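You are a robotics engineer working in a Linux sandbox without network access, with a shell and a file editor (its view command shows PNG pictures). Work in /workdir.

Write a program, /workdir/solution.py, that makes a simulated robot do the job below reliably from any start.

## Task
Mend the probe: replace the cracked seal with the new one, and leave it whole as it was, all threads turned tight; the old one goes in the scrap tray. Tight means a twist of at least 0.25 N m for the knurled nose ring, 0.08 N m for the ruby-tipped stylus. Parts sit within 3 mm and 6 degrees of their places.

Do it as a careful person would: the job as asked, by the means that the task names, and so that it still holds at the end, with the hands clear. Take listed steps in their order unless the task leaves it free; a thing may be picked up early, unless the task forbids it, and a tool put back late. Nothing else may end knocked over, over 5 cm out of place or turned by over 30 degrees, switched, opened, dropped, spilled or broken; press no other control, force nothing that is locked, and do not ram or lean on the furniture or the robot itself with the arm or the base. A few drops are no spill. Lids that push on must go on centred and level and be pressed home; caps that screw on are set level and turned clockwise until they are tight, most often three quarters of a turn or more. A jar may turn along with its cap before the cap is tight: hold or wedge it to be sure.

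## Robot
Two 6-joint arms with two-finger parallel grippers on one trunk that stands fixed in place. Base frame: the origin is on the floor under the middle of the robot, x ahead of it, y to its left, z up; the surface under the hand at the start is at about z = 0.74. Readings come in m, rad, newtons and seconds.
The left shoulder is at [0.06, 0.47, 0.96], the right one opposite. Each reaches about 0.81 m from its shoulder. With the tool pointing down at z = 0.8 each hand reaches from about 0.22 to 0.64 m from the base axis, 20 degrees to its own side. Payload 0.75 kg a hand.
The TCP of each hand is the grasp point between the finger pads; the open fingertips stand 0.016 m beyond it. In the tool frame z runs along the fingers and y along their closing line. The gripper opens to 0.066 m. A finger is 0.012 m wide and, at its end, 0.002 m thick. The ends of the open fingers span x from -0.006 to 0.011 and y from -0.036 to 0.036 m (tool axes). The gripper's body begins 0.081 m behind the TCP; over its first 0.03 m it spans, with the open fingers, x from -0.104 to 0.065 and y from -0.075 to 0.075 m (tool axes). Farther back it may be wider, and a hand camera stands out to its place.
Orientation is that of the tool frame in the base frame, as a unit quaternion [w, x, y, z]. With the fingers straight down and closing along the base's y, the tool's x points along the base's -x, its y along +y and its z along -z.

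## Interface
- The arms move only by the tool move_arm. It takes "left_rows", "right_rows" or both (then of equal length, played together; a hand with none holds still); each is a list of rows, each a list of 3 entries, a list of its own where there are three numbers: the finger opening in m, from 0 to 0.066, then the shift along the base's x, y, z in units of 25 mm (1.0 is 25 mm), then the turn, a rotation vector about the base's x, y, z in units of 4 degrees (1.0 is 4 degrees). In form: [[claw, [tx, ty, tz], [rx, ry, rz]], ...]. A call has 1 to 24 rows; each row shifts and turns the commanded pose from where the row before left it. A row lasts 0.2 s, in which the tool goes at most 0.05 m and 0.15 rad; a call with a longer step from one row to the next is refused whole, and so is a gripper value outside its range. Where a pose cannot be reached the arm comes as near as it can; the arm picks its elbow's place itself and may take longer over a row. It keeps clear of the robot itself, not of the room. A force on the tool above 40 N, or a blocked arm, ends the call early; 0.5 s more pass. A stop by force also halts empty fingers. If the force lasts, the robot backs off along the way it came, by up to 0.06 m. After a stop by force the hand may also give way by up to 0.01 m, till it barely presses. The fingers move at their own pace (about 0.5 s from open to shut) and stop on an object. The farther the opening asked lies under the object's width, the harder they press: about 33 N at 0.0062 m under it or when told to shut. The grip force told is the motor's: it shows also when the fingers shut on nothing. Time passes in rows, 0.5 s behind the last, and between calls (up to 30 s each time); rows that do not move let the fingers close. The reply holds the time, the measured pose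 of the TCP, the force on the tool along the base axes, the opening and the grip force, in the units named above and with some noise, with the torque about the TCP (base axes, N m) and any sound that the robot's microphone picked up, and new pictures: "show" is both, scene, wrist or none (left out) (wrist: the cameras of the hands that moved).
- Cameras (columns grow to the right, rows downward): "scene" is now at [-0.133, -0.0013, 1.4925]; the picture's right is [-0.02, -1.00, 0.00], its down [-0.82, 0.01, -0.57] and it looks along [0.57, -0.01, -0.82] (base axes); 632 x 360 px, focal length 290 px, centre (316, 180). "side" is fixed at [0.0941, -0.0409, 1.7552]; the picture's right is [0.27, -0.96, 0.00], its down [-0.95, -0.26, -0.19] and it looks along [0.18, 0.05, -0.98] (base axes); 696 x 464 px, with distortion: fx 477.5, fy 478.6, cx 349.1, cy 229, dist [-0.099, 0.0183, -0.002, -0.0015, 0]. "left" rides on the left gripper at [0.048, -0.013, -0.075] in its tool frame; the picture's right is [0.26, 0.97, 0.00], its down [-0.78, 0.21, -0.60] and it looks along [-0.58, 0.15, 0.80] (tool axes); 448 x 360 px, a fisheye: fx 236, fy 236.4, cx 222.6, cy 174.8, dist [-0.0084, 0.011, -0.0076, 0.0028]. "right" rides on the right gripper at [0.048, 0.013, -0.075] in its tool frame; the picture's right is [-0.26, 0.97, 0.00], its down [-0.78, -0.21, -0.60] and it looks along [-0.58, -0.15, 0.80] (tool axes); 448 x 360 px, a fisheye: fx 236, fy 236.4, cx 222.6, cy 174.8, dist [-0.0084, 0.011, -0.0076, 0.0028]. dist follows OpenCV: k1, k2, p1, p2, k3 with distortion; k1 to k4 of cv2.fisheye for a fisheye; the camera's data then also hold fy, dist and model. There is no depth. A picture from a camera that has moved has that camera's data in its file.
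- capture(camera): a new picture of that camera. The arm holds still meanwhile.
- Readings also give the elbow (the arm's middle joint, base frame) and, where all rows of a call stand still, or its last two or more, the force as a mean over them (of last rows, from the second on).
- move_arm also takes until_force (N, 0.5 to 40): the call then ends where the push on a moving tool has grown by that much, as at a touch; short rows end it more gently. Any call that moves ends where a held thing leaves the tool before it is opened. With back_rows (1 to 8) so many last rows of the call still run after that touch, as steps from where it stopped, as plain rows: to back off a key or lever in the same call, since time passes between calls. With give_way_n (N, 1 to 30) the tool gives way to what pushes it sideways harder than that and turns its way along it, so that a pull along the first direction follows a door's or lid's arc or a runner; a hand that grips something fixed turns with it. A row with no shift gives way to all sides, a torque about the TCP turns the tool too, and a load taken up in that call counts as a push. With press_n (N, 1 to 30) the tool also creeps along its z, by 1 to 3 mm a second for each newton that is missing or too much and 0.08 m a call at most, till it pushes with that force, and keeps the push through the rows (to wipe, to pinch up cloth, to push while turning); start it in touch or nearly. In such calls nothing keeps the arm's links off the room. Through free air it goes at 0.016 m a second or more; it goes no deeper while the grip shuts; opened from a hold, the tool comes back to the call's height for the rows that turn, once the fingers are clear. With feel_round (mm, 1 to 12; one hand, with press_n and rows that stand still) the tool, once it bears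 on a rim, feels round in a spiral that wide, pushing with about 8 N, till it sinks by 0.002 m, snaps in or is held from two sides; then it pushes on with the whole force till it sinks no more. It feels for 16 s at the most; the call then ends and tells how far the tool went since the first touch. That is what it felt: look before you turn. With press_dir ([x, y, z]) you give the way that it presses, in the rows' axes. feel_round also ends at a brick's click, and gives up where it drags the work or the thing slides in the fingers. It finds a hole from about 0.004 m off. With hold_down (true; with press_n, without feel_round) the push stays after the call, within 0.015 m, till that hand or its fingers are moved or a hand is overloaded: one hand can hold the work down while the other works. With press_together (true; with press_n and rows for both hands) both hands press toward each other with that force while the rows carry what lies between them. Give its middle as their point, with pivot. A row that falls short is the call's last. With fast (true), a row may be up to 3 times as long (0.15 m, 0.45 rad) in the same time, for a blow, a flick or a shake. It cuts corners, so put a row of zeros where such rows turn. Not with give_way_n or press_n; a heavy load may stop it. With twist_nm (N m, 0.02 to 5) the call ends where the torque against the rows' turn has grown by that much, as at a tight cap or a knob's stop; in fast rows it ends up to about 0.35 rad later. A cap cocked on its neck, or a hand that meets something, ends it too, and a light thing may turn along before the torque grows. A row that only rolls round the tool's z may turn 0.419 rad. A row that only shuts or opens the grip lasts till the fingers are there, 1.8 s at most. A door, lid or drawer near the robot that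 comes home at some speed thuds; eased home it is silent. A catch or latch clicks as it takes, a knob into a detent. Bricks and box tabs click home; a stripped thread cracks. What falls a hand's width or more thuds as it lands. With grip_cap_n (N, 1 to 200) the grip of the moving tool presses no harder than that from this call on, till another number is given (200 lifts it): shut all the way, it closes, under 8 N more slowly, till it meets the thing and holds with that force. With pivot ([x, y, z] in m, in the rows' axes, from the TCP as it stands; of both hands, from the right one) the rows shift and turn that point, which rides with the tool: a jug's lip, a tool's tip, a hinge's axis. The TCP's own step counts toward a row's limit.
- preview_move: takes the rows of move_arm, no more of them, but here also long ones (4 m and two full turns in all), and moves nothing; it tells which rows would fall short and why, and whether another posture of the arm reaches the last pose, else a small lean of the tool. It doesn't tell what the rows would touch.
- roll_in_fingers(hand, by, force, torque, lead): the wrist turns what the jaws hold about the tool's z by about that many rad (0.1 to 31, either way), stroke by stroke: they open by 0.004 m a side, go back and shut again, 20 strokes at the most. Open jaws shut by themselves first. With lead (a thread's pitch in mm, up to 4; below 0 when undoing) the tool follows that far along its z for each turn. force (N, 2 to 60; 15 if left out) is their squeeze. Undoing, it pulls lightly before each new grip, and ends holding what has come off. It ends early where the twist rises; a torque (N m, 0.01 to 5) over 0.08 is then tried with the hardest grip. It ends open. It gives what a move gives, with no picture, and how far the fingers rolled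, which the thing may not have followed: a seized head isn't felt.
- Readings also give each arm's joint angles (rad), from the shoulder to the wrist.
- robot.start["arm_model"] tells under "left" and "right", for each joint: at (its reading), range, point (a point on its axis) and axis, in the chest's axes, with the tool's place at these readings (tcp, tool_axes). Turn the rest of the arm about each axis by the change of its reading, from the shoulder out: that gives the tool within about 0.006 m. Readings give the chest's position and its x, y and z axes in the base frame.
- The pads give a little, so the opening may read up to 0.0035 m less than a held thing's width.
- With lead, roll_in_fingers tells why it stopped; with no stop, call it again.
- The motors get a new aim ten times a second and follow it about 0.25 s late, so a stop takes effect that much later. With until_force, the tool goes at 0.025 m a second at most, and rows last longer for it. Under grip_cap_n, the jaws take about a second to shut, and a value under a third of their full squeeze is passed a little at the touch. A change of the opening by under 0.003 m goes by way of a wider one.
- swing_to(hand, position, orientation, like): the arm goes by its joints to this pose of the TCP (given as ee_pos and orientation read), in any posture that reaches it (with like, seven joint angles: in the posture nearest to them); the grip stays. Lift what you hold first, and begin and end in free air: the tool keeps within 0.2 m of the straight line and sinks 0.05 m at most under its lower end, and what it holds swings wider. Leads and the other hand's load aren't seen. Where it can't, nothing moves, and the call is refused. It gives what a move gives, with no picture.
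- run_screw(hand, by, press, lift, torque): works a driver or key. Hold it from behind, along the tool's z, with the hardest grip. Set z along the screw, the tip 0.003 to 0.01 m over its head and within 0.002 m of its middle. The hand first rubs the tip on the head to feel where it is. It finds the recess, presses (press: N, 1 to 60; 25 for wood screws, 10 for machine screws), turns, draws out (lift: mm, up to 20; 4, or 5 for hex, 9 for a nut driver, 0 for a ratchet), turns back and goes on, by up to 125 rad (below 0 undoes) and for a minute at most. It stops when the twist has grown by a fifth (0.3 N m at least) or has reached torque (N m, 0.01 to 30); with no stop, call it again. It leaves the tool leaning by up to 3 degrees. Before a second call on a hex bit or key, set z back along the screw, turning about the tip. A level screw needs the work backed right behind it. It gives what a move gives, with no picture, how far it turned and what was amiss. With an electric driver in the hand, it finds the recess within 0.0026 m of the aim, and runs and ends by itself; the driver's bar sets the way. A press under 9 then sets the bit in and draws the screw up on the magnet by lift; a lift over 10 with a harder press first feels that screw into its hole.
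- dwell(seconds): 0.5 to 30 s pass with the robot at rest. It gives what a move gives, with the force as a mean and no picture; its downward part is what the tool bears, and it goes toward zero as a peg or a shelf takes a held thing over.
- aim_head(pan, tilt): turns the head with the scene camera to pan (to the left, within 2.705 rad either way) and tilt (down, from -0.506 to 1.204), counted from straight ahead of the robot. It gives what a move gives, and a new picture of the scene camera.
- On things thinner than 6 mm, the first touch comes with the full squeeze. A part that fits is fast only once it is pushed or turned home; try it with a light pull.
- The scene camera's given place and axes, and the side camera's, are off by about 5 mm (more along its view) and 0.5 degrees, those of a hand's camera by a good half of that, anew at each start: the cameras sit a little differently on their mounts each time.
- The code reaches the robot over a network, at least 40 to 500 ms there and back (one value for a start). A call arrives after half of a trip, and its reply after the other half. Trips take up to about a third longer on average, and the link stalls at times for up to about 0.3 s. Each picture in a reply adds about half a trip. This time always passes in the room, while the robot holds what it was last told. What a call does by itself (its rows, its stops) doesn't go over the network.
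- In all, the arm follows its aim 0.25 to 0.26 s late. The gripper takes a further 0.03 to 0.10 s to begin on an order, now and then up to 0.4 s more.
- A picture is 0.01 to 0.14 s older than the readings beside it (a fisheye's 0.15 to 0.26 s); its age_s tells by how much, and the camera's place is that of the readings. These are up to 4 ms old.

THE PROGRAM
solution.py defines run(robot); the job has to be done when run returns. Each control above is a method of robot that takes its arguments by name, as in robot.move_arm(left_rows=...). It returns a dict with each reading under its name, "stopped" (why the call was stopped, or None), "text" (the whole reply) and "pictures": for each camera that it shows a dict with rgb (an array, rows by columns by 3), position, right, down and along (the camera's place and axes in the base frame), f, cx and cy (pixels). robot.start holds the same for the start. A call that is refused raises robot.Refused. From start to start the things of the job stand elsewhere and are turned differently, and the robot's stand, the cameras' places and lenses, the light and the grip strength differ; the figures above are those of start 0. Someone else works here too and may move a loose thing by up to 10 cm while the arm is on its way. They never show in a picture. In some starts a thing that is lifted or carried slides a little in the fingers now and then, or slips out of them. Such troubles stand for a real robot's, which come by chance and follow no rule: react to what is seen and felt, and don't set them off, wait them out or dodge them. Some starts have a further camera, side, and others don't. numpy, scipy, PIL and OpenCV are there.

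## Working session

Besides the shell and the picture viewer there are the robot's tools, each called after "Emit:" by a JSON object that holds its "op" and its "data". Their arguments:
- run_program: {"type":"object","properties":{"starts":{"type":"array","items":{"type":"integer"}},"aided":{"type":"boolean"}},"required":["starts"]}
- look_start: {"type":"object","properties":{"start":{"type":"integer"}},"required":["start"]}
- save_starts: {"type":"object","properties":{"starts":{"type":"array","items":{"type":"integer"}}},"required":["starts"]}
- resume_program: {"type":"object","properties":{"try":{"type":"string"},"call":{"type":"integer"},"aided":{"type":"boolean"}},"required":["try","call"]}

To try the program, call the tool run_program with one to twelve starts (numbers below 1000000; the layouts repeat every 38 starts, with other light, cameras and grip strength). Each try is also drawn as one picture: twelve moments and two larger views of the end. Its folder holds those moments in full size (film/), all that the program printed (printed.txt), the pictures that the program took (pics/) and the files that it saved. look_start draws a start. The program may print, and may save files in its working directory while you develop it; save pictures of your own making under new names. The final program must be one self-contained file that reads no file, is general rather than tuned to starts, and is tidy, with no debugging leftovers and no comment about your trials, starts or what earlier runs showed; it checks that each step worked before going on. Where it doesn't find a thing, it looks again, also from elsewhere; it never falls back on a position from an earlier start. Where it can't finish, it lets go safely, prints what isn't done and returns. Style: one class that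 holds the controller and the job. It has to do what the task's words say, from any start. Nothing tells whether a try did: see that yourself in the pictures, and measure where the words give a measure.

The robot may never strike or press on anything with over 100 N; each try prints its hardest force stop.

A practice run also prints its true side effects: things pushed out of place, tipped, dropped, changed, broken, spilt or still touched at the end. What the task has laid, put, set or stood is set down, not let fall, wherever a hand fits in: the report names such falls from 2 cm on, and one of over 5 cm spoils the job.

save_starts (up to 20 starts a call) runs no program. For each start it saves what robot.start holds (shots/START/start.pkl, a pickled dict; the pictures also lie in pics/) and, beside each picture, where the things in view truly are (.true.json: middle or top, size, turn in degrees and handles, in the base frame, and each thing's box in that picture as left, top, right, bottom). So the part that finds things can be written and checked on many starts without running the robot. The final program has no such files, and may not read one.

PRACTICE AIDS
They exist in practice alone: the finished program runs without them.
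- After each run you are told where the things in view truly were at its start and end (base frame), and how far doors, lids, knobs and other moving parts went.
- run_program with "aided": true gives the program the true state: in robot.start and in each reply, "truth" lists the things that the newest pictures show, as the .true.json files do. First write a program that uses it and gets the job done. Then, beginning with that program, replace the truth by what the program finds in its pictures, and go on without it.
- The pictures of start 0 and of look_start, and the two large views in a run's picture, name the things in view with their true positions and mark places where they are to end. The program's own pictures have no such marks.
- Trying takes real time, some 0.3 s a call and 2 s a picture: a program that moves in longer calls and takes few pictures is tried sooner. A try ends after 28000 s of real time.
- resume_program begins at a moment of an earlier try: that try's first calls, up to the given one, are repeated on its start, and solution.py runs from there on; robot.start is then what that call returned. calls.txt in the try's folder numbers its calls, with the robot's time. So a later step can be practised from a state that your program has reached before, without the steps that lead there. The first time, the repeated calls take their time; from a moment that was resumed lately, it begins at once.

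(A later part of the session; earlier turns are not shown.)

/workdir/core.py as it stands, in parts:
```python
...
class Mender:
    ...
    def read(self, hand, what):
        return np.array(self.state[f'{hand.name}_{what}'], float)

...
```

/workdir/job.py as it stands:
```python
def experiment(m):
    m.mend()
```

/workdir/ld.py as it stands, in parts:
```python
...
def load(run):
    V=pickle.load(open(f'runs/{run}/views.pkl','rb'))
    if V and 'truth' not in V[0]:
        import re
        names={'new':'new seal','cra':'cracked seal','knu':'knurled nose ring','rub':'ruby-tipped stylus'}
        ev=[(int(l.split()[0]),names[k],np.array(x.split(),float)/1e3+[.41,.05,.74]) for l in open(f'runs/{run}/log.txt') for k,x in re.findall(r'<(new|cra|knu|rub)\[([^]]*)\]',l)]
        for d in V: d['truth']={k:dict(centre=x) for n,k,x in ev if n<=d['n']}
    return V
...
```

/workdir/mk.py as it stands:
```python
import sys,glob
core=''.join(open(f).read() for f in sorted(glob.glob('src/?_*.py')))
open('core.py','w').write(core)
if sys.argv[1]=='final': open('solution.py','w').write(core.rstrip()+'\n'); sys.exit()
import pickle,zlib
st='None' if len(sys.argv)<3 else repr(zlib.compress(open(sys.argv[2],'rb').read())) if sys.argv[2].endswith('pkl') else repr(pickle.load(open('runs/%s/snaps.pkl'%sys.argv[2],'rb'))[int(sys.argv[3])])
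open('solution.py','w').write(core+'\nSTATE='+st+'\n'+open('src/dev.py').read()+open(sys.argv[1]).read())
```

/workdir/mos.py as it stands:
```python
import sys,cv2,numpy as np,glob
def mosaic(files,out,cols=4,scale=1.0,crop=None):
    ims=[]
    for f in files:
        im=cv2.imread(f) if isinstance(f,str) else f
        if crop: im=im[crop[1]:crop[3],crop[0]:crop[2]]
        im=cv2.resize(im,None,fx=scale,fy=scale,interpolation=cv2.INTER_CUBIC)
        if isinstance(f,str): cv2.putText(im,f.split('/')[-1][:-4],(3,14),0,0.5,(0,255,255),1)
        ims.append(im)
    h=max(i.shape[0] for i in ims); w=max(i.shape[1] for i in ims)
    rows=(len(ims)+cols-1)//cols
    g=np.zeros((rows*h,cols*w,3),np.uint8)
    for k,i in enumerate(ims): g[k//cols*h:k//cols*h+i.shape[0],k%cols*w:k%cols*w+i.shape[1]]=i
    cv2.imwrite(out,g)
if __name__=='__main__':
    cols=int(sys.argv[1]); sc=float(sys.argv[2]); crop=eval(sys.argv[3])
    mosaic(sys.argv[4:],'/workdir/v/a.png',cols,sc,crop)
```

View /workdir/runs/047_start2018/film.png

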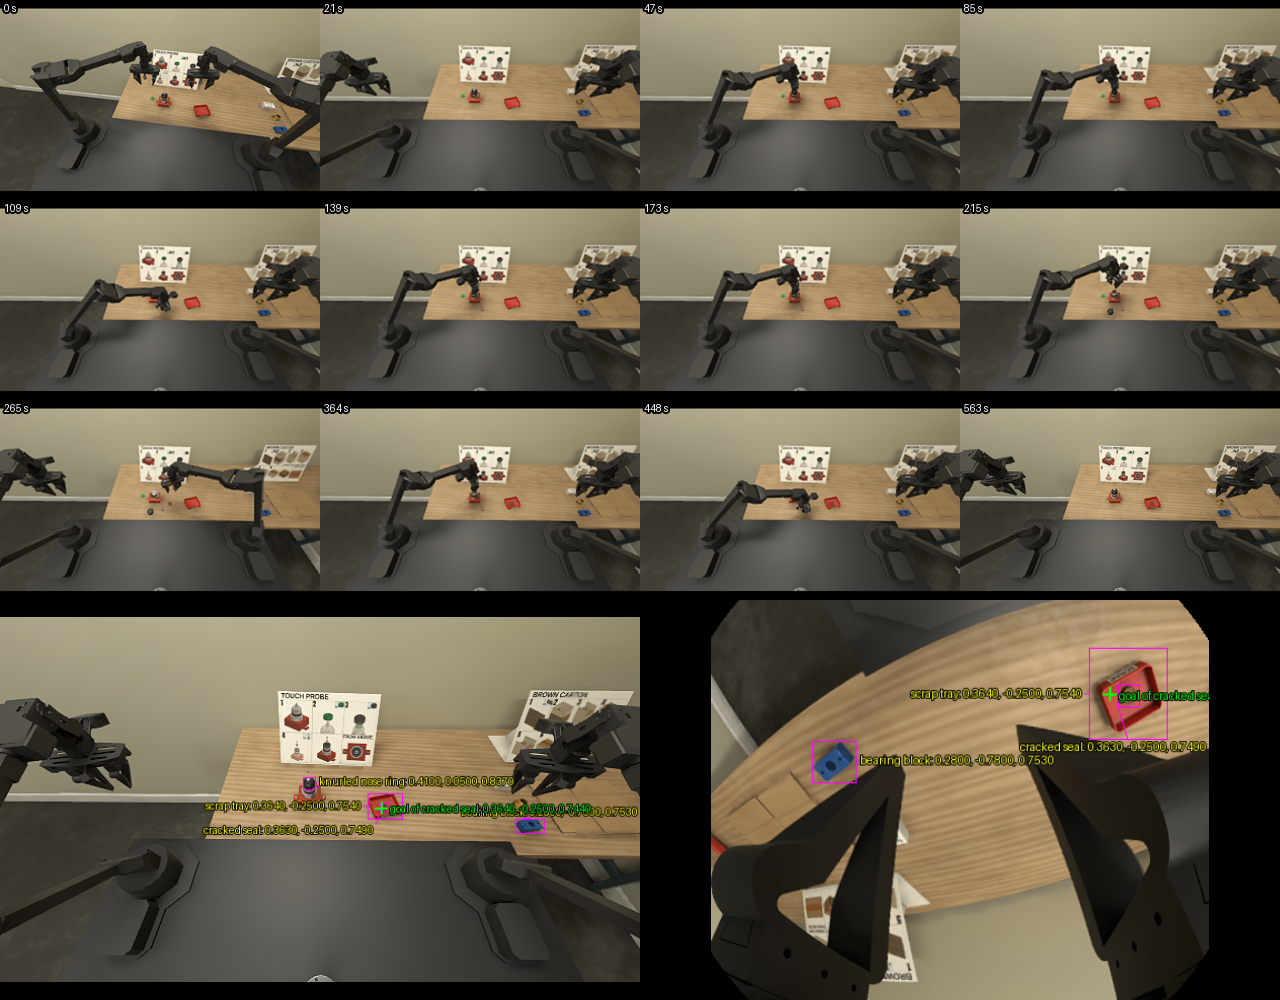

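```bash
cd /workdir; ls runs/047_start2018 runs/047_start2018/film | head -30; tail -60 runs/047_start2018/calls.txt | head -12 | cut -c1-300; cat runs/047_start2018/printed.txt
```

```text
runs/047_start2018:
calls.txt
film
film.png
pics
printed.txt
solution.py

runs/047_start2018/film:
00_0s.png
01_21s.png
02_47s.png
03_85s.png
04_109s.png
05_139s.png
06_173s.png
07_215s.png
08_265s.png
09_364s.png
10_448s.png
11_563s.png
364 463.5 s move_arm
365 464.3 s move_arm
366 465.1 s move_arm
367 465.9 s move_arm
368 466.9 s move_arm
369 467.8 s move_arm
370 468.6 s move_arm
371 469.4 s move_arm
372 470.2 s move_arm
373 471.0 s move_arm
374 487.8 s move_arm
375 488.7 s swing_to
Mishap: the nose ring slipped.
The probe is mended.
```

Emit:
{"op": "run_program", "data": {"starts": [2026,2027,2028,2029,2030,2031,2032,2033,2034,2035,2036,2037]}}

```text
start 2026: the program ran to its end; ended at 524 s after 385 calls; force stops 0; side effects: none; picture: runs/048_start2026/film.png
truly, at the start (base frame, m): new seal middle [0.387, 0.098, 0.745], turned 92.0 degrees; knurled nose ring middle [0.46, -0.05, 0.837], turned -90.0 degrees; ruby-tipped stylus middle [0.46, -0.05, 0.876], turned -90.0 degrees; scrap top [0.304, -0.304, 0.744], turned -96.0 degrees; scrap tray middle [0.304, -0.304, 0.754], turned -96.0 degrees
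truly, at the end (base frame, m): new seal middle [0.46, -0.05, 0.839], turned 56.0 degrees; knurled nose ring middle [0.46, -0.05, 0.837], turned 49.0 degrees; ruby-tipped stylus middle [0.46, -0.05, 0.876], turned 6.0 degrees; cracked seal middle [0.303, -0.305, 0.749], turned -140.0 degrees; scrap top [0.304, -0.304, 0.744], turned -96.0 degrees; scrap tray middle [0.304, -0.304, 0.754], turned -96.0 degrees
The probe is mended.

start 2027: the program ran to its end; ended at 602 s after 414 calls; force stops 0; side effects: none; picture: runs/048_start2027/film.png
truly, at the start (base frame, m): new seal middle [0.373, 0.234, 0.745], turned 57.0 degrees; knurled nose ring middle [0.325, 0.184, 0.837], turned -45.0 degrees; ruby-tipped stylus middle [0.325, 0.184, 0.876], turned -45.0 degrees; scrap top [0.494, -0.025, 0.744], turned -40.0 degrees; leaflet middle [0.602, 0.313, 0.873], turned -58.0 degrees; scrap tray middle [0.494, -0.025, 0.754], turned -40.0 degrees
truly, at the end (base frame, m): new seal middle [0.325, 0.184, 0.839], turned 29.0 degrees; knurled nose ring middle [0.325, 0.184, 0.837], turned 87.0 degrees; ruby-tipped stylus middle [0.325, 0.184, 0.876], turned 39.0 degrees; cracked seal middle [0.495, -0.024, 0.749], turned -84.0 degrees; scrap top [0.494, -0.023, 0.744], turned -40.0 degrees
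The probe is mended.

start 2028: the program ran to its end; ended at 614 s after 415 calls; force stops 0; side effects: none; picture: runs/048_start2028/film.png
truly, at the start (base frame, m): new seal middle [0.511, 0.305, 0.745], turned -32.0 degrees; knurled nose ring middle [0.41, 0.05, 0.837], turned -90.0 degrees; ruby-tipped stylus middle [0.41, 0.05, 0.876], turned -90.0 degrees; scrap top [0.348, -0.267, 0.744], turned -123.0 degrees; scrap tray middle [0.348, -0.267, 0.754], turned -123.0 degrees; leaflet middle [0.621, -0.078, 0.873], turned -81.0 degrees
truly, at the end (base frame, m): new seal middle [0.41, 0.05, 0.839], turned -64.0 degrees; knurled nose ring middle [0.41, 0.05, 0.837], turned 45.0 degrees; ruby-tipped stylus middle [0.41, 0.05, 0.876], turned 3.0 degrees; cracked seal middle [0.349, -0.263, 0.749], turned 174.0 degrees; scrap top [0.35, -0.264, 0.744], turned -123.0 degrees; bearing block middle [0.28, -0.78, 0.753], turned -82.0 degrees; scrap tray middle [0.35, -0.264, 0.754], turned -123.0 degrees; flanged bush middle [0.38, -0.8, 0.755], turned -90.0 degrees
Mishap: the cracked seal is not where it was.
The probe is mended.

start 2029: the program ran to its end; ended at 658 s after 442 calls; force stops 0; side effects: none; picture: runs/048_start2029/film.png
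truly, at the start (base frame, m): new seal middle [0.506, 0.023, 0.745], turned -59.0 degrees; knurled nose ring middle [0.46, 0.1, 0.837], turned -90.0 degrees; ruby-tipped stylus middle [0.46, 0.1, 0.876], turned -90.0 degrees; scrap top [0.323, -0.055, 0.744], turned -75.0 degrees; scrap tray middle [0.323, -0.055, 0.754], turned -75.0 degrees
truly, at the end (base frame, m): new seal middle [0.46, 0.1, 0.839], turned 12.0 degrees; knurled nose ring middle [0.46, 0.1, 0.837], turned 39.0 degrees; ruby-tipped stylus middle [0.46, 0.1, 0.876], turned 4.0 degrees; cracked seal middle [0.323, -0.056, 0.749], turned -29.0 degrees; scrap top [0.323, -0.055, 0.744], turned -75.0 degrees; bearing block middle [0.33, -0.73, 0.753], turned -82.0 degrees
Mishap: the right arm did not get to its place.
Mishap: the nose ring sits askew in the fingers.
The probe is mended.

start 2030: the program ran to its end; ended at 460 s after 342 calls; force stops 0; side effects: none; picture: runs/048_start2030/film.png
truly, at the start (base frame, m): new seal middle [0.299, 0.023, 0.745], turned -149.0 degrees; knurled nose ring middle [0.46, -0.1, 0.837], turned -90.0 degrees; ruby-tipped stylus middle [0.46, -0.1, 0.876], turned -90.0 degrees; scrap top [0.315, -0.261, 0.744], turned -88.0 degrees; scrap tray middle [0.315, -0.261, 0.754], turned -88.0 degrees
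truly, at the end (base frame, m): new seal middle [0.46, -0.1, 0.839], turned -171.0 degrees; knurled nose ring middle [0.46, -0.1, 0.837], turned 51.0 degrees; ruby-tipped stylus middle [0.46, -0.1, 0.876], turned 2.0 degrees; cracked seal middle [0.314, -0.261, 0.749], turned -131.0 degrees; scrap top [0.315, -0.261, 0.744], turned -88.0 degrees; scrap tray middle [0.315, -0.261, 0.754], turned -88.0 degrees
The probe is mended.

start 2031: the program ran to its end; ended at 547 s after 419 calls; force stops 0; side effects: none; picture: runs/048_start2031/film.png
truly, at the start (base frame, m): new seal middle [0.395, 0.308, 0.745], turned 141.0 degrees; knurled nose ring middle [0.361, 0.219, 0.837], turned -45.0 degrees; ruby-tipped stylus middle [0.361, 0.219, 0.876], turned -45.0 degrees; scrap top [0.395, 0.0, 0.744], turned -42.0 degrees; scrap tray middle [0.395, 0.0, 0.754], turned -42.0 degrees; leaflet middle [0.518, 0.401, 0.873], turned -40.0 degrees
truly, at the end (base frame, m): new seal middle [0.361, 0.219, 0.839], turned 71.0 degrees; knurled nose ring middle [0.361, 0.219, 0.837], turned 44.0 degrees; ruby-tipped stylus middle [0.361, 0.219, 0.876], turned 47.0 degrees; cracked seal middle [0.396, -0.002, 0.749], turned -142.0 degrees; scrap top [0.396, -0.003, 0.744], turned -42.0 degrees; leaflet middle [0.518, 0.401, 0.873], turned -40.0 degrees
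Mishap: the nose ring slipped.
Mishap: the nose ring slipped.
Mishap: the cracked seal slipped.
The probe is mended.

start 2032: the program ran to its end; ended at 561 s after 374 calls; force stops 0; side effects: none; picture: runs/048_start2032/film.png
truly, at the start (base frame, m): new seal middle [0.337, 0.151, 0.745], turned -86.0 degrees; knurled nose ring middle [0.36, -0.05, 0.837], turned -90.0 degrees; ruby-tipped stylus middle [0.36, -0.05, 0.876], turned -90.0 degrees; scrap top [0.294, -0.284, 0.744], turned -88.0 degrees; scrap tray middle [0.294, -0.284, 0.754], turned -88.0 degrees; leaflet middle [0.547, -0.094, 0.873], turned -88.0 degrees
truly, at the end (base frame, m): new seal middle [0.36, -0.05, 0.839], turned -63.0 degrees; knurled nose ring middle [0.36, -0.05, 0.837], turned 42.0 degrees; ruby-tipped stylus middle [0.36, -0.05, 0.876], turned 13.0 degrees; cracked seal middle [0.295, -0.284, 0.749], turned -146.0 degrees; scrap top [0.295, -0.284, 0.744], turned -88.0 degrees; scrap tray middle [0.295, -0.284, 0.754], turned -88.0 degrees
The probe is mended.

start 2033: the program ran to its end; ended at 510 s after 375 calls; force stops 0; side effects: none; picture: runs/048_start2033/film.png
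truly, at the start (base frame, m): new seal middle [0.367, 0.26, 0.745], turned -41.0 degrees; knurled nose ring middle [0.41, 0.1, 0.837], turned -90.0 degrees; ruby-tipped stylus middle [0.41, 0.1, 0.876], turned -90.0 degrees; scrap top [0.394, -0.101, 0.744], turned -121.0 degrees; scrap tray middle [0.394, -0.101, 0.754], turned -121.0 degrees
truly, at the end (base frame, m): new seal middle [0.41, 0.1, 0.839], turned -52.0 degrees; knurled nose ring middle [0.41, 0.1, 0.837], turned 44.0 degrees; ruby-tipped stylus middle [0.41, 0.1, 0.876], turned -1.0 degrees; cracked seal middle [0.393, -0.099, 0.749], turned 164.0 degrees; scrap top [0.394, -0.1, 0.744], turned -121.0 degrees; bearing block middle [0.28, -0.73, 0.753], turned -82.0 degrees; flanged bush middle [0.38, -0.75, 0.755], turned -90.0 degrees
The probe is mended.

start 2034: the program ran to its end; ended at 572 s after 418 calls; force stops 0; side effects: none; picture: runs/048_start2034/film.png
truly, at the start (base frame, m): new seal middle [0.277, 0.163, 0.745], turned -75.0 degrees; knurled nose ring middle [0.46, 0.1, 0.837], turned -90.0 degrees; ruby-tipped stylus middle [0.46, 0.1, 0.876], turned -90.0 degrees; scrap top [0.341, -0.127, 0.744], turned -79.0 degrees; scrap tray middle [0.341, -0.127, 0.754], turned -79.0 degrees; leaflet middle [0.662, -0.022, 0.873], turned -71.0 degrees
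truly, at the end (base frame, m): new seal middle [0.46, 0.1, 0.839], turned -59.0 degrees; knurled nose ring middle [0.46, 0.1, 0.837], turned -52.0 degrees; ruby-tipped stylus middle [0.46, 0.1, 0.876], turned 10.0 degrees; cracked seal middle [0.342, -0.126, 0.749], turned 162.0 degrees; scrap top [0.342, -0.126, 0.744], turned -79.0 degrees; bearing block middle [0.33, -0.73, 0.753], turned -82.0 degrees; flanged bush middle [0.43, -0.75, 0.755], turned -90.0 degrees
The probe is mended.

start 2035: the program ran to its end; ended at 682 s after 434 calls; force stops 0; side effects: none; picture: runs/048_start2035/film.png
truly, at the start (base frame, m): new seal middle [0.447, -0.023, 0.745], turned 47.0 degrees; knurled nose ring middle [0.41, 0.05, 0.837], turned -90.0 degrees; ruby-tipped stylus middle [0.41, 0.05, 0.876], turned -90.0 degrees; scrap top [0.388, -0.143, 0.744], turned -79.0 degrees; scrap tray middle [0.388, -0.143, 0.754], turned -79.0 degrees; leaflet middle [0.655, 0.032, 0.873], turned -85.0 degrees
truly, at the end (base frame, m): new seal middle [0.41, 0.05, 0.839], turned -142.0 degrees; knurled nose ring middle [0.41, 0.05, 0.837], turned 42.0 degrees; ruby-tipped stylus middle [0.41, 0.05, 0.876], turned 1.0 degrees; cracked seal middle [0.386, -0.145, 0.749], turned 164.0 degrees; scrap top [0.386, -0.145, 0.744], turned -79.0 degrees; bearing block middle [0.28, -0.78, 0.753], turned -82.0 degrees
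The probe is mended.

start 2036: the program ran to its end; ended at 682 s after 425 calls; force stops 0; side effects: none; picture: runs/048_start2036/film.png
truly, at the start (base frame, m): new seal middle [0.26, 0.105, 0.745], turned -29.0 degrees; knurled nose ring middle [0.36, 0.0, 0.837], turned -90.0 degrees; ruby-tipped stylus middle [0.36, 0.0, 0.876], turned -90.0 degrees; scrap top [0.275, -0.133, 0.744], turned -107.0 degrees; scrap tray middle [0.275, -0.133, 0.754], turned -107.0 degrees; leaflet middle [0.611, -0.084, 0.873], turned -86.0 degrees
truly, at the end (base frame, m): new seal middle [0.36, 0.0, 0.839], turned 15.0 degrees; knurled nose ring middle [0.36, 0.0, 0.837], turned 26.0 degrees; ruby-tipped stylus middle [0.36, 0.0, 0.876], turned 10.0 degrees; cracked seal middle [0.275, -0.132, 0.749], turned 93.0 degrees; scrap top [0.275, -0.132, 0.744], turned -107.0 degrees; bearing block middle [0.23, -0.83, 0.753], turned -82.0 degrees
Mishap: the right arm did not get to its place.
The probe is mended.

start 2037: the program ran to its end; ended at 491 s after 372 calls; force stops 0; side effects: none; picture: runs/048_start2037/film.png
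truly, at the start (base frame, m): new seal middle [0.317, -0.017, 0.745], turned 38.0 degrees; knurled nose ring middle [0.41, -0.1, 0.837], turned -90.0 degrees; ruby-tipped stylus middle [0.41, -0.1, 0.876], turned -90.0 degrees; scrap top [0.367, -0.237, 0.744], turned -116.0 degrees; scrap tray middle [0.367, -0.237, 0.754], turned -116.0 degrees
truly, at the end (base frame, m): new seal middle [0.41, -0.1, 0.839], turned -6.0 degrees; knurled nose ring middle [0.41, -0.1, 0.837], turned 70.0 degrees; ruby-tipped stylus middle [0.41, -0.1, 0.876], turned 6.0 degrees; cracked seal middle [0.367, -0.236, 0.749], turned -159.0 degrees; scrap top [0.369, -0.236, 0.744], turned -116.0 degrees; scrap tray middle [0.369, -0.236, 0.754], turned -116.0 degrees
Mishap: the nose ring slipped.
The probe is mended.
```

Emit:
{"op": "run_program", "data": {"starts": [2038,2039,2040,2041,2042,2043,2044,2045,2046,2047,2048,2049]}}

```text
start 2038: the program ran to its end; ended at 515 s after 386 calls; force stops 0; side effects: none; picture: runs/049_start2038/film.png
truly, at the start (base frame, m): new seal middle [0.448, 0.185, 0.745], turned -167.0 degrees; knurled nose ring middle [0.41, -0.05, 0.837], turned -90.0 degrees; ruby-tipped stylus middle [0.41, -0.05, 0.876], turned -90.0 degrees; scrap top [0.277, -0.278, 0.744], turned -99.0 degrees; scrap tray middle [0.277, -0.278, 0.754], turned -99.0 degrees; leaflet middle [0.576, -0.104, 0.873], turned -96.0 degrees
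truly, at the end (base frame, m): new seal middle [0.41, -0.05, 0.839], turned 147.0 degrees; knurled nose ring middle [0.41, -0.05, 0.837], turned 37.0 degrees; ruby-tipped stylus middle [0.41, -0.05, 0.876], turned 7.0 degrees; cracked seal middle [0.278, -0.281, 0.749], turned -146.0 degrees; scrap top [0.28, -0.283, 0.744], turned -99.0 degrees; scrap tray middle [0.28, -0.283, 0.754], turned -99.0 degrees
Mishap: the new seal is not where it was.
The probe is mended.

start 2039: the program ran to its end; ended at 584 s after 388 calls; force stops 0; side effects: none; picture: runs/049_start2039/film.png
truly, at the start (base frame, m): new seal middle [0.456, 0.21, 0.745], turned -70.0 degrees; knurled nose ring middle [0.46, 0.1, 0.837], turned -90.0 degrees; ruby-tipped stylus middle [0.46, 0.1, 0.876], turned -90.0 degrees; scrap top [0.352, -0.113, 0.744], turned -113.0 degrees; scrap tray middle [0.352, -0.113, 0.754], turned -113.0 degrees
truly, at the end (base frame, m): new seal middle [0.46, 0.1, 0.839], turned 171.0 degrees; knurled nose ring middle [0.46, 0.1, 0.837], turned 41.0 degrees; ruby-tipped stylus middle [0.46, 0.1, 0.876], turned 7.0 degrees; cracked seal middle [0.352, -0.115, 0.749], turned 144.0 degrees; scrap top [0.351, -0.115, 0.744], turned -112.0 degrees; bearing block middle [0.33, -0.73, 0.753], turned -82.0 degrees; flanged bush middle [0.43, -0.75, 0.755], turned -90.0 degrees
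The probe is mended.

start 2040: the program ran to its end; ended at 551 s after 402 calls; force stops 0; side effects: none; picture: runs/049_start2040/film.png
truly, at the start (base frame, m): new seal middle [0.315, 0.102, 0.745], turned 119.0 degrees; knurled nose ring middle [0.41, 0.05, 0.837], turned -90.0 degrees; ruby-tipped stylus middle [0.41, 0.05, 0.876], turned -90.0 degrees; scrap top [0.286, -0.181, 0.744], turned -84.0 degrees; scrap tray middle [0.286, -0.181, 0.754], turned -84.0 degrees
truly, at the end (base frame, m): new seal middle [0.41, 0.05, 0.839], turned -126.0 degrees; knurled nose ring middle [0.41, 0.05, 0.837], turned 43.0 degrees; ruby-tipped stylus middle [0.41, 0.05, 0.876], turned -3.0 degrees; cracked seal middle [0.284, -0.181, 0.749], turned 148.0 degrees; scrap top [0.285, -0.182, 0.744], turned -84.0 degrees; bearing block middle [0.28, -0.78, 0.753], turned -82.0 degrees; flanged bush middle [0.38, -0.8, 0.755], turned -90.0 degrees
The probe is mended.

start 2041: the program ran to its end; ended at 751 s after 454 calls; force stops 0; side effects: none; picture: runs/049_start2041/film.png
truly, at the start (base frame, m): new seal middle [0.229, 0.119, 0.745], turned -113.0 degrees; knurled nose ring middle [0.41, -0.05, 0.837], turned -90.0 degrees; ruby-tipped stylus middle [0.41, -0.05, 0.876], turned -90.0 degrees; scrap top [0.42, -0.306, 0.744], turned -58.0 degrees; scrap tray middle [0.42, -0.306, 0.754], turned -58.0 degrees
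truly, at the end (base frame, m): new seal middle [0.41, -0.05, 0.839], turned -61.0 degrees; knurled nose ring middle [0.41, -0.05, 0.837], turned 51.0 degrees; ruby-tipped stylus middle [0.41, -0.05, 0.876], turned 7.0 degrees; cracked seal middle [0.419, -0.304, 0.749], turned -105.0 degrees; scrap top [0.421, -0.305, 0.744], turned -58.0 degrees; scrap tray middle [0.421, -0.305, 0.754], turned -58.0 degrees
The probe is mended.

start 2042: the program ran to its end; ended at 554 s after 423 calls; force stops 0; side effects: none; picture: runs/049_start2042/film.png
truly, at the start (base frame, m): new seal middle [0.435, 0.089, 0.745], turned 93.0 degrees; knurled nose ring middle [0.41, 0.0, 0.837], turned -90.0 degrees; ruby-tipped stylus middle [0.41, 0.0, 0.876], turned -90.0 degrees; scrap top [0.389, -0.291, 0.744], turned -128.0 degrees; scrap tray middle [0.389, -0.291, 0.754], turned -128.0 degrees
truly, at the end (base frame, m): new seal middle [0.41, 0.0, 0.839], turned -86.0 degrees; knurled nose ring middle [0.41, 0.0, 0.837], turned 44.0 degrees; ruby-tipped stylus middle [0.41, 0.0, 0.876], turned 10.0 degrees; cracked seal middle [0.39, -0.291, 0.749], turned 177.0 degrees; scrap top [0.39, -0.291, 0.744], turned -128.0 degrees; scrap tray middle [0.39, -0.291, 0.754], turned -128.0 degrees; bearing block middle [0.28, -0.83, 0.753], turned -82.0 degrees
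The probe is mended.

start 2043: the program ran to its end; ended at 662 s after 431 calls; force stops 0; side effects: none; picture: runs/049_start2043/film.png
truly, at the start (base frame, m): new seal middle [0.359, 0.275, 0.745], turned 35.0 degrees; knurled nose ring middle [0.325, 0.184, 0.837], turned -45.0 degrees; ruby-tipped stylus middle [0.325, 0.184, 0.876], turned -45.0 degrees; scrap top [0.438, -0.105, 0.744], turned -15.0 degrees; leaflet middle [0.494, 0.365, 0.873], turned -41.0 degrees; scrap tray middle [0.438, -0.105, 0.754], turned -15.0 degrees
truly, at the end (base frame, m): new seal middle [0.325, 0.184, 0.839], turned 138.0 degrees; knurled nose ring middle [0.325, 0.184, 0.837], turned 90.0 degrees; ruby-tipped stylus middle [0.325, 0.184, 0.876], turned 63.0 degrees; cracked seal middle [0.441, -0.103, 0.749], turned -34.0 degrees; scrap top [0.442, -0.102, 0.744], turned -15.0 degrees; leaflet middle [0.494, 0.365, 0.873], turned -41.0 degrees
Mishap: the cracked seal is not where it was.
The probe is mended.

start 2044: the program ran to its end; ended at 537 s after 394 calls; force stops 0; side effects: none; picture: runs/049_start2044/film.png
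truly, at the start (base frame, m): new seal middle [0.234, 0.014, 0.745], turned 4.0 degrees; knurled nose ring middle [0.325, 0.184, 0.837], turned -45.0 degrees; ruby-tipped stylus middle [0.325, 0.184, 0.876], turned -45.0 degrees; scrap top [0.444, -0.073, 0.744], turned -46.0 degrees; leaflet middle [0.541, 0.364, 0.873], turned -59.0 degrees; scrap tray middle [0.444, -0.073, 0.754], turned -46.0 degrees
truly, at the end (base frame, m): new seal middle [0.325, 0.184, 0.839], turned 125.0 degrees; knurled nose ring middle [0.325, 0.184, 0.837], turned 90.0 degrees; ruby-tipped stylus middle [0.325, 0.184, 0.876], turned 59.0 degrees; cracked seal middle [0.445, -0.072, 0.749], turned -76.0 degrees; scrap top [0.446, -0.071, 0.744], turned -46.0 degrees; leaflet middle [0.541, 0.364, 0.873], turned -59.0 degrees
The probe is mended.

start 2045: the program ran to its end; ended at 641 s after 424 calls; force stops 0; side effects: none; picture: runs/049_start2045/film.png
truly, at the start (base frame, m): new seal middle [0.276, 0.198, 0.745], turned 134.0 degrees; knurled nose ring middle [0.36, 0.0, 0.837], turned -90.0 degrees; ruby-tipped stylus middle [0.36, 0.0, 0.876], turned -90.0 degrees; scrap top [0.373, -0.158, 0.744], turned -53.0 degrees; scrap tray middle [0.373, -0.158, 0.754], turned -53.0 degrees; leaflet middle [0.617, 0.108, 0.873], turned -91.0 degrees
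truly, at the end (base frame, m): new seal middle [0.36, 0.0, 0.839], turned -16.0 degrees; knurled nose ring middle [0.36, 0.0, 0.837], turned -33.0 degrees; ruby-tipped stylus middle [0.36, 0.0, 0.876], turned 7.0 degrees; cracked seal middle [0.375, -0.156, 0.749], turned -113.0 degrees; scrap top [0.375, -0.157, 0.744], turned -54.0 degrees
Mishap: the nose ring slipped.
Mishap: the nose ring slipped.
The probe is mended.

start 2046: the program ran to its end; ended at 555 s after 424 calls; force stops 0; side effects: none; picture: runs/049_start2046/film.png
truly, at the start (base frame, m): new seal middle [0.248, -0.059, 0.745], turned -152.0 degrees; knurled nose ring middle [0.41, 0.0, 0.837], turned -90.0 degrees; ruby-tipped stylus middle [0.41, 0.0, 0.876], turned -90.0 degrees; scrap top [0.296, -0.162, 0.744], turned -83.0 degrees; scrap tray middle [0.296, -0.162, 0.754], turned -83.0 degrees; leaflet middle [0.648, -0.032, 0.873], turned -92.0 degrees
truly, at the end (base frame, m): new seal middle [0.41, 0.0, 0.839], turned -155.0 degrees; knurled nose ring middle [0.41, 0.0, 0.837], turned 68.0 degrees; ruby-tipped stylus middle [0.41, 0.0, 0.876], turned 8.0 degrees; cracked seal middle [0.298, -0.159, 0.749], turned 141.0 degrees; scrap top [0.297, -0.159, 0.744], turned -83.0 degrees
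Mishap: the nose ring went out of sight.
The probe is mended.

start 2047: the program ran to its end; ended at 538 s after 399 calls; force stops 0; side effects: none; picture: runs/049_start2047/film.png
truly, at the start (base frame, m): new seal middle [0.288, 0.223, 0.745], turned 81.0 degrees; knurled nose ring middle [0.36, 0.0, 0.837], turned -90.0 degrees; ruby-tipped stylus middle [0.36, 0.0, 0.876], turned -90.0 degrees; scrap top [0.388, -0.23, 0.744], turned -112.0 degrees; scrap tray middle [0.388, -0.23, 0.754], turned -112.0 degrees; leaflet middle [0.626, 0.093, 0.873], turned -102.0 degrees
truly, at the end (base frame, m): new seal middle [0.36, 0.0, 0.839], turned -136.0 degrees; knurled nose ring middle [0.36, 0.0, 0.837], turned 162.0 degrees; ruby-tipped stylus middle [0.36, 0.0, 0.876], turned 13.0 degrees; cracked seal middle [0.389, -0.229, 0.749], turned -174.0 degrees; scrap top [0.389, -0.229, 0.744], turned -112.0 degrees; scrap tray middle [0.389, -0.229, 0.754], turned -112.0 degrees
Mishap: the nose ring is not where it was.
The probe is mended.

start 2048: the program ran to its end; ended at 665 s after 414 calls; force stops 0; side effects: none; picture: runs/049_start2048/film.png
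truly, at the start (base frame, m): new seal middle [0.332, 0.096, 0.745], turned -16.0 degrees; knurled nose ring middle [0.46, 0.1, 0.837], turned -90.0 degrees; ruby-tipped stylus middle [0.46, 0.1, 0.876], turned -90.0 degrees; scrap top [0.403, -0.059, 0.744], turned -66.0 degrees; scrap tray middle [0.403, -0.059, 0.754], turned -66.0 degrees; leaflet middle [0.645, 0.132, 0.873], turned -94.0 degrees
truly, at the end (base frame, m): new seal middle [0.46, 0.1, 0.839], turned -5.0 degrees; knurled nose ring middle [0.46, 0.1, 0.837], turned 94.0 degrees; ruby-tipped stylus middle [0.46, 0.1, 0.876], turned 9.0 degrees; cracked seal middle [0.404, -0.057, 0.749], turned 161.0 degrees; scrap top [0.403, -0.059, 0.744], turned -66.0 degrees; bearing block middle [0.33, -0.73, 0.753], turned -82.0 degrees
Mishap: the nose ring is not where it was.
The probe is mended.

start 2049: the program ran to its end; ended at 515 s after 394 calls; force stops 0; side effects: none; picture: runs/049_start2049/film.png
truly, at the start (base frame, m): new seal middle [0.418, 0.046, 0.745], turned -132.0 degrees; knurled nose ring middle [0.41, -0.05, 0.837], turned -90.0 degrees; ruby-tipped stylus middle [0.41, -0.05, 0.876], turned -90.0 degrees; scrap top [0.408, -0.284, 0.744], turned -53.0 degrees; scrap tray middle [0.408, -0.284, 0.754], turned -53.0 degrees; leaflet middle [0.647, 0.063, 0.873], turned -104.0 degrees
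truly, at the end (base frame, m): new seal middle [0.41, -0.05, 0.839], turned 79.0 degrees; knurled nose ring middle [0.41, -0.05, 0.837], turned 42.0 degrees; ruby-tipped stylus middle [0.41, -0.05, 0.876], turned 22.0 degrees; cracked seal middle [0.41, -0.283, 0.749], turned -103.0 degrees; scrap top [0.408, -0.283, 0.744], turned -52.0 degrees; scrap tray middle [0.408, -0.283, 0.754], turned -52.0 degrees
Mishap: the new seal is not where it was.
The probe is mended.
```

```bash
cd /workdir && cat > tq2.py <<'E'
import pickle,glob,sys,re,numpy as np
def tr(s,name):
    for t in s.get('truth') or []:
        if name in t['name']: return t
D={'nose ring':[], 'stylus':[]}; tilt={}
for r in sorted(sum((glob.glob('runs/%s*'%a) for a in sys.argv[1:]),[])):
    R=pickle.load(open(r+'/rec.pkl','rb')); L=open(r+'/log.txt').read()
    for name in D:
        m=re.findall(r'(\d+) >> tighten '+name,L)
        if not m: continue
        seq=[]
        for n,c,k,s in R:
            if n<=int(m[-1]): continue
            if k.get('show'): break
            h='left' if 'left_ee_pos' in s else 'right'
            rows=k.get(h+'_rows'); t=tr(s,name)
            if rows and rows[0][0]==0 and rows[0][2][2]<-0.5 and len(rows)==1: seq.append((s[h+'_ft_torque'][2],t['yaw'] if t else np.nan))
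        seq=np.array(seq); base=np.mean(seq[:8,0])
        D[name].append((r[5:],seq[:,0]-base,(seq[:,1]-seq[-1,1]+20)%360-20))
    for name in ('new seal','nose ring','stylus'):
        ts=[tr(s,name) for n,c,k,s in R if tr(s,name)]
        tilt.setdefault(name,[]).append(ts[-1]['tilt'])
for name,d in D.items():
    T=np.concatenate([x[1] for x in d]); Y=np.concatenate([x[2] for x in d])
    print(name,len(d),'last twist min/median',np.min([x[1][-1] for x in d]).round(2),np.median([x[1][-1] for x in d]).round(2),' mean of last 3: min',np.min([x[1][-3:].mean() for x in d]).round(2), 'last step deg',np.percentile([x[2][-2] for x in d],[0,50,90,100]).round(1))
    for a,b in ((-1,.5),(.5,3),(3,7),(7,12),(12,18),(18,25),(25,35),(35,60),(60,120)):
        m=(Y>=a)&(Y<b)
        if m.any(): print('  %4.1f..%3d deg short: n %3d mean %.3f sd %.3f max %.2f'%(a,b,m.sum(),T[m].mean(),T[m].std(),T[m].max()))
print({k:round(max(v),1) for k,v in tilt.items()})
E
python3 tq2.py 043 044 045 046; grep -il "crack[s ]\|strip" runs/04[3-6]*/log.txt | head -3; grep -ih "sound\|hear" runs/04[3-6]*/log.txt | sed 's/.*\(sound\|hear\)/\1/; s/<.*//' | cut -c1-60 | sort | uniq -c | sort -rn | head
```

```text
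nose ring 47 last twist min/median 0.47 0.6  mean of last 3: min 0.34 last step deg [0. 4. 5. 6.]
  -1.0..  0 deg short: n  49 mean 0.587 sd 0.070 max 0.73
   0.5..  3 deg short: n   2 mean 0.393 sd 0.040 max 0.43
   3.0..  7 deg short: n  54 mean 0.408 sd 0.073 max 0.51
   7.0.. 12 deg short: n  48 mean 0.274 sd 0.052 max 0.43
  12.0.. 18 deg short: n  57 mean 0.173 sd 0.042 max 0.25
  18.0.. 25 deg short: n  61 mean 0.087 sd 0.041 max 0.17
  25.0.. 35 deg short: n  81 mean 0.029 sd 0.037 max 0.11
  35.0.. 60 deg short: n 207 mean 0.001 sd 0.029 max 0.07
  60.0..120 deg short: n 246 mean 0.000 sd 0.026 max 0.08
stylus 47 last twist min/median 0.14 0.26  mean of last 3: min 0.12 last step deg [0. 0. 1. 3.]
  -1.0..  0 deg short: n 153 mean 0.190 sd 0.064 max 0.32
   0.5..  3 deg short: n  23 mean 0.134 sd 0.031 max 0.18
   3.0..  7 deg short: n  39 mean 0.137 sd 0.036 max 0.22
   7.0.. 12 deg short: n  55 mean 0.111 sd 0.029 max 0.17
  12.0.. 18 deg short: n  52 mean 0.078 sd 0.032 max 0.14
  18.0.. 25 deg short: n  65 mean 0.044 sd 0.033 max 0.15
  25.0.. 35 deg short: n  77 mean 0.005 sd 0.026 max 0.06
  35.0.. 60 deg short: n 209 mean -0.001 sd 0.023 max 0.07
  60.0..120 deg short: n 141 mean 0.001 sd 0.021 max 0.08
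{'new seal': 0, 'nose ring': 0, 'stylus': 0}
```

```bash
cd /workdir && python3 mk.py job.py
```

```text
(no output)
```

Emit:
{"op": "run_program", "data": {"starts": [2029,2036,2031], "aided": true}}

```text
start 2029: the program ran to its end; ended at 599 s after 395 calls; force stops 0; side effects: none; picture: runs/050_start2029/film.png
truly, at the start (base frame, m): new seal middle [0.506, 0.023, 0.745], turned -59.0 degrees; knurled nose ring middle [0.46, 0.1, 0.837], turned -90.0 degrees; ruby-tipped stylus middle [0.46, 0.1, 0.876], turned -90.0 degrees; scrap top [0.323, -0.055, 0.744], turned -75.0 degrees; scrap tray middle [0.323, -0.055, 0.754], turned -75.0 degrees
truly, at the end (base frame, m): new seal middle [0.46, 0.1, 0.839], turned 24.0 degrees; knurled nose ring middle [0.46, 0.1, 0.837], turned 44.0 degrees; ruby-tipped stylus middle [0.46, 0.1, 0.876], turned 3.0 degrees; cracked seal middle [0.323, -0.056, 0.749], turned -31.0 degrees; scrap top [0.324, -0.057, 0.744], turned -75.0 degrees; bearing block middle [0.33, -0.73, 0.753], turned -82.0 degrees
The probe is mended.

start 2036: the program ran to its end; ended at 650 s after 401 calls; force stops 0; side effects: none; picture: runs/050_start2036/film.png
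truly, at the start (base frame, m): new seal middle [0.26, 0.105, 0.745], turned -29.0 degrees; knurled nose ring middle [0.36, 0.0, 0.837], turned -90.0 degrees; ruby-tipped stylus middle [0.36, 0.0, 0.876], turned -90.0 degrees; scrap top [0.275, -0.133, 0.744], turned -107.0 degrees; scrap tray middle [0.275, -0.133, 0.754], turned -107.0 degrees; leaflet middle [0.611, -0.084, 0.873], turned -86.0 degrees
truly, at the end (base frame, m): new seal middle [0.36, 0.0, 0.839], turned 4.0 degrees; knurled nose ring middle [0.36, 0.0, 0.837], turned 48.0 degrees; ruby-tipped stylus middle [0.36, 0.0, 0.876], turned 17.0 degrees; cracked seal middle [0.275, -0.132, 0.749], turned -36.0 degrees; scrap top [0.275, -0.132, 0.744], turned -107.0 degrees
The probe is mended.

start 2031: the program ran to its end; ended at 526 s after 395 calls; force stops 0; side effects: none; picture: runs/050_start2031/film.png
truly, at the start (base frame, m): new seal middle [0.395, 0.308, 0.745], turned 141.0 degrees; knurled nose ring middle [0.361, 0.219, 0.837], turned -45.0 degrees; ruby-tipped stylus middle [0.361, 0.219, 0.876], turned -45.0 degrees; scrap top [0.395, 0.0, 0.744], turned -42.0 degrees; scrap tray middle [0.395, 0.0, 0.754], turned -42.0 degrees; leaflet middle [0.518, 0.401, 0.873], turned -40.0 degrees
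truly, at the end (base frame, m): new seal middle [0.361, 0.219, 0.839], turned -170.0 degrees; knurled nose ring middle [0.361, 0.219, 0.837], turned 96.0 degrees; ruby-tipped stylus middle [0.361, 0.219, 0.876], turned 46.0 degrees; cracked seal middle [0.396, -0.003, 0.749], turned -139.0 degrees; scrap top [0.396, -0.001, 0.744], turned -42.0 degrees; leaflet middle [0.518, 0.401, 0.873], turned -40.0 degrees
203 Mishap: the new seal is not where it was.
The probe is mended.
```

```bash
cd /workdir && python3 mk.py final && cmp solution.py final_047.py && echo same; for r in runs/050_*; do echo $r; grep -B12 "MISHAP the right arm" $r/log.txt | sed 's/  */ /g' | cut -c1-190; done; python3 chk.py 050
```

```text
same
runs/050_start2029
runs/050_start2031
runs/050_start2036
050_start2029 | ring b0.15 n16 19@53 29@49 51@44 | ylus b0.11 n17 8@3 12@3 29@3 | F27 fr1 pick4
050_start2031 | ring b0.17 n18 32@105 30@99 62@96 | ylus b0.08 n18 21@46 27@46 28@46 | F25 fr2 pick5
050_start2036 | ring b0.15 n18 35@56 48@52 64@48 | ylus b0.15 n18 12@20 18@17 22@17 | F29 fr1 pick4
```

```bash
cd /workdir && for r in 048_start2029 048_start2036; do ls runs/$r/pics | grep png | sed 's/.png//; s/_left/l/; s/_right/r/; s/_scene/s/' | tr '\n' ' '; echo; done; ls runs/048_start2029/pics | head -5; cat runs/048_start2029/pics/$(ls runs/048_start2029/pics | grep right.json | tail -1) | tr -d ' \n' | cut -c1-500
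```

```text
000l 000r 000s 000_side 006s 010r 011r 017l 019l 021l 026l 029l 031l 072l 076l 078l 089l 094l 097l 100l 134l 137l 139l 141l 153l 156l 158l 161l 169l 174l 177l 179l 196l 197l 202l 209r 211r 214r 231r 233r 235r 237r 239r 245r 247r 248r 249r 251r 260r 264r 268l 271l 273l 276l 280l 286l 302l 306l 308l 310l 312l 315l 320l 322l 325l 326l 329l 336l 341l 343l 345l 347l 349l 354l 356l 409l 412l 414l 417l 419l 421l 426l 429l 489l 
000l 000r 000s 000_side 006s 010r 011r 018l 019l 021l 025l 028l 031l 075l 079l 081l 092l 097l 099l 101l 135l 138l 139l 142l 157l 160l 164l 166l 172l 177l 178l 179l 181l 189l 194l 201r 203r 207r 222r 223r 225r 227r 230r 232r 235r 238r 241r 243r 245r 254r 255r 262l 264l 266l 268l 270l 274l 278l 295l 299l 301l 303l 306l 309l 317l 320l 377l 381l 384l 386l 389l 392l 397l 400l 471l 
000_left.json
000_left.png
000_right.json
000_right.png
000_scene.json
{"position":[0.2386,-0.015,0.9819],"right":[-0.7742,0.6307,0.0541],"down":[0.529,0.5978,0.6024],"along":[0.3476,0.495,-0.7964],"f":236.0,"cx":222.6,"cy":174.8,"fy":236.4,"dist":[-0.0084,0.011,-0.0076,0.0028],"model":"fisheye","age_s":0.21}
```

```bash
cd /workdir && for f in 048_start2029/pics/2{09,11,14,31,33,35,37,39} 048_start2036/pics/2{01,03,07,22,23,25,27,30,32}; do python3 -c "
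import json;j=json.load(open('runs/${f}_right.json'));print('$f'[4:],j['position'],j['along'])"; done; python3 - <<'E'
import cv2
from mos import mosaic
ims=[cv2.imread('/workdir/runs/048_start%s_right.png'%f) for f in ('2029/pics/211','2029/pics/214','2029/pics/237','2036/pics/203','2036/pics/207','2036/pics/230')]
mosaic(ims,'/workdir/v/a.png',3)
E
sed -n '196,222p' runs/048_start2029/calls.txt | awk '{printf "%s:%s ",$1,$2}'; echo;  sed -n '186,214p' runs/048_start2036/calls.txt | awk '{printf "%s:%s ",$1,$2}'
```

```text
start2029/pics/209 [0.5198, -0.1664, 0.9383] [0.0488, 0.9562, -0.2885]
start2029/pics/211 [0.5084, -0.0797, 0.8214] [0.0444, 0.9554, -0.2919]
start2029/pics/214 [0.5093, -0.0754, 0.8103] [0.0393, 0.9557, -0.2915]
start2029/pics/231 [0.4003, -0.0757, 0.9829] [0.5009, 0.3431, -0.7946]
start2029/pics/233 [0.4219, -0.0876, 0.9539] [0.5859, 0.6548, -0.4775]
start2029/pics/235 [0.4467, -0.0458, 0.8404] [0.5908, 0.6493, -0.479]
start2029/pics/237 [0.4511, -0.0407, 0.8284] [0.5905, 0.6508, -0.4772]
start2029/pics/239 [0.4547, -0.0345, 0.8116] [0.5953, 0.6531, -0.4682]
start2036/pics/201 [0.2808, 0.0124, 0.9854] [-0.4057, 0.3115, -0.8593]
start2036/pics/203 [0.2911, 0.0057, 0.8706] [-0.4021, 0.3284, -0.8547]
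start2036/pics/207 [0.2915, 0.0042, 0.8478] [-0.4046, 0.3226, -0.8557]
start2036/pics/222 [0.2281, -0.0378, 0.9814] [0.3438, 0.4992, -0.7954]
start2036/pics/223 [0.2282, -0.0379, 0.9815] [0.3439, 0.4993, -0.7953]
start2036/pics/225 [0.2283, -0.0381, 0.9819] [0.344, 0.4996, -0.7951]
start2036/pics/227 [0.1573, -0.0185, 0.9643] [0.7548, 0.2693, -0.5981]
start2036/pics/230 [0.1885, -0.0044, 0.8553] [0.7522, 0.2654, -0.6031]
start2036/pics/232 [0.1935, -0.0004, 0.8333] [0.7507, 0.2666, -0.6044]
196:298.2 197:300.2 198:301.1 199:303.1 200:304.0 201:305.1 202:306.0 203:307.3 204:308.2 205:309.3 206:310.7 207:312.6 208:313.5 209:316.3 210:318.6 211:319.5 212:320.7 213:321.8 214:323.9 215:324.8 216:325.9 217:326.8 218:327.7 219:328.7 220:329.6 221:330.9 222:332.4 
186:315.1 187:316.6 188:317.6 189:318.9 190:320.8 191:321.9 192:324.6 193:325.7 194:327.7 195:328.8 196:329.8 197:331.1 198:332.1 199:333.4 200:334.5 201:336.1 202:338.2 203:339.2 204:341.9 205:342.9 206:344.0 207:345.8 208:346.8 209:348.1 210:349.1 211:350.3 212:351.4 213:352.4 214:353.4 
```

View /workdir/v/a.png

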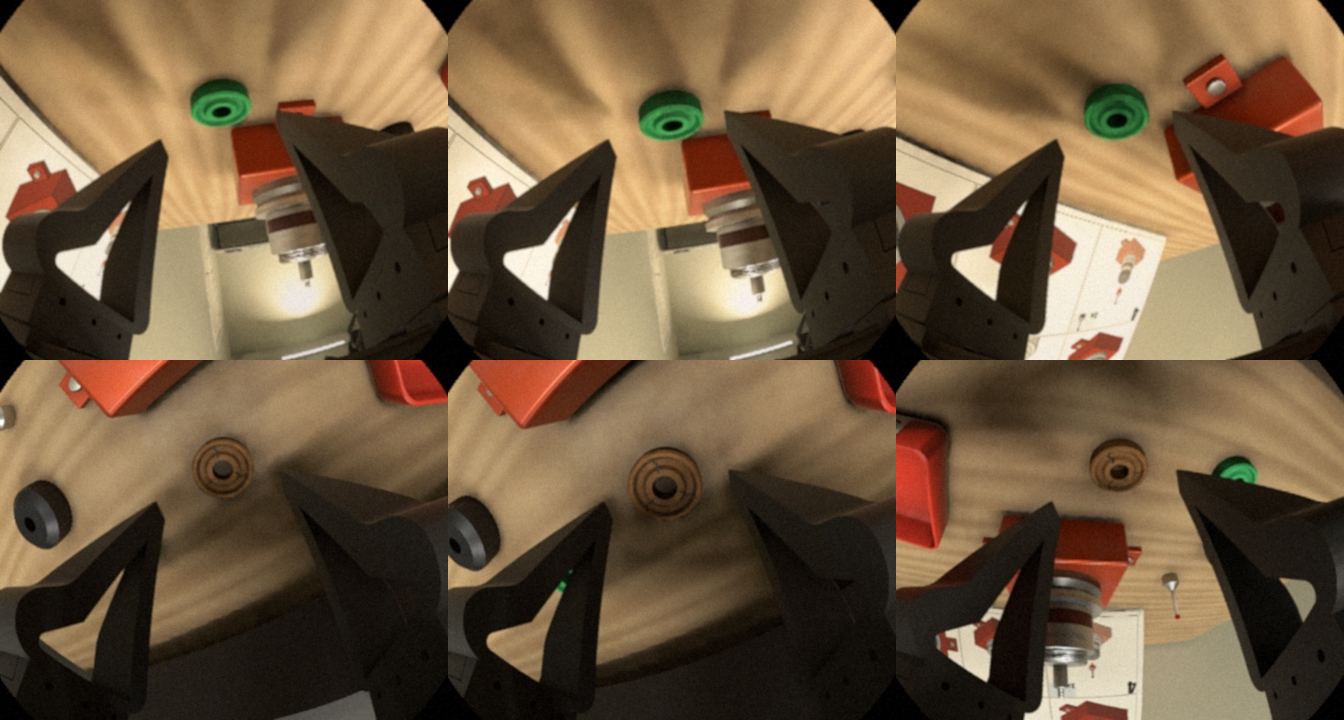

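```bash
cd /workdir && cat > solution.py <<'E'
def run(robot):
    print('\n'.join(l for l in robot.start['text'].split('\n') if not l.startswith(('left', 'chest', 'head'))))
E
```

```text
(no output)
```

Emit:
{"op": "resume_program", "data": {"try": "048_start2029", "call": 222, "aided": true}}

```text
start 2029: the program ran to its end; ended at 332 s after 0 calls; force stops 0; side effects: none; picture: runs/051_start2029/film.png
truly, at the start (base frame, m): new seal middle [0.506, 0.023, 0.745], turned -59.0 degrees; knurled nose ring middle [0.46, 0.1, 0.837], turned -90.0 degrees; ruby-tipped stylus middle [0.46, 0.1, 0.876], turned -90.0 degrees; scrap top [0.323, -0.055, 0.744], turned -75.0 degrees; scrap tray middle [0.323, -0.055, 0.754], turned -75.0 degrees
truly, at the end (base frame, m): new seal middle [0.276, 0.043, 0.745], turned -9.0 degrees; knurled nose ring middle [0.338, 0.098, 0.752], turned -105.0 degrees; ruby-tipped stylus middle [0.459, 0.221, 0.765], turned -139.0 degrees; cracked seal middle [0.323, -0.056, 0.749], turned -29.0 degrees; scrap top [0.323, -0.055, 0.744], turned -75.0 degrees; scrap tray middle [0.323, -0.055, 0.754], turned -75.0 degrees; leaflet middle [0.708, 0.038, 0.873], turned -97.0 degrees
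t: 332.4
right_ee_pos: [0.2877, 0.0271, 0.8159]
right_orientation: [-0.14, 0.775, -0.586, -0.191]
right_wrist_force: [6.6, 9.8, -3.8]
right_ft_torque: [-0.11, -0.01, 0.05]
right_finger_gap: 0.0468
right_finger_force: 0.1
right_joint angles: [1.016, 0.663, 0.0, 1.494, 0.543, 0.728, -1.196]
right_elbow: [0.1821, -0.273, 1.16]
right joints allow a turn about the tool's z of: [4.189, -1.745]
```

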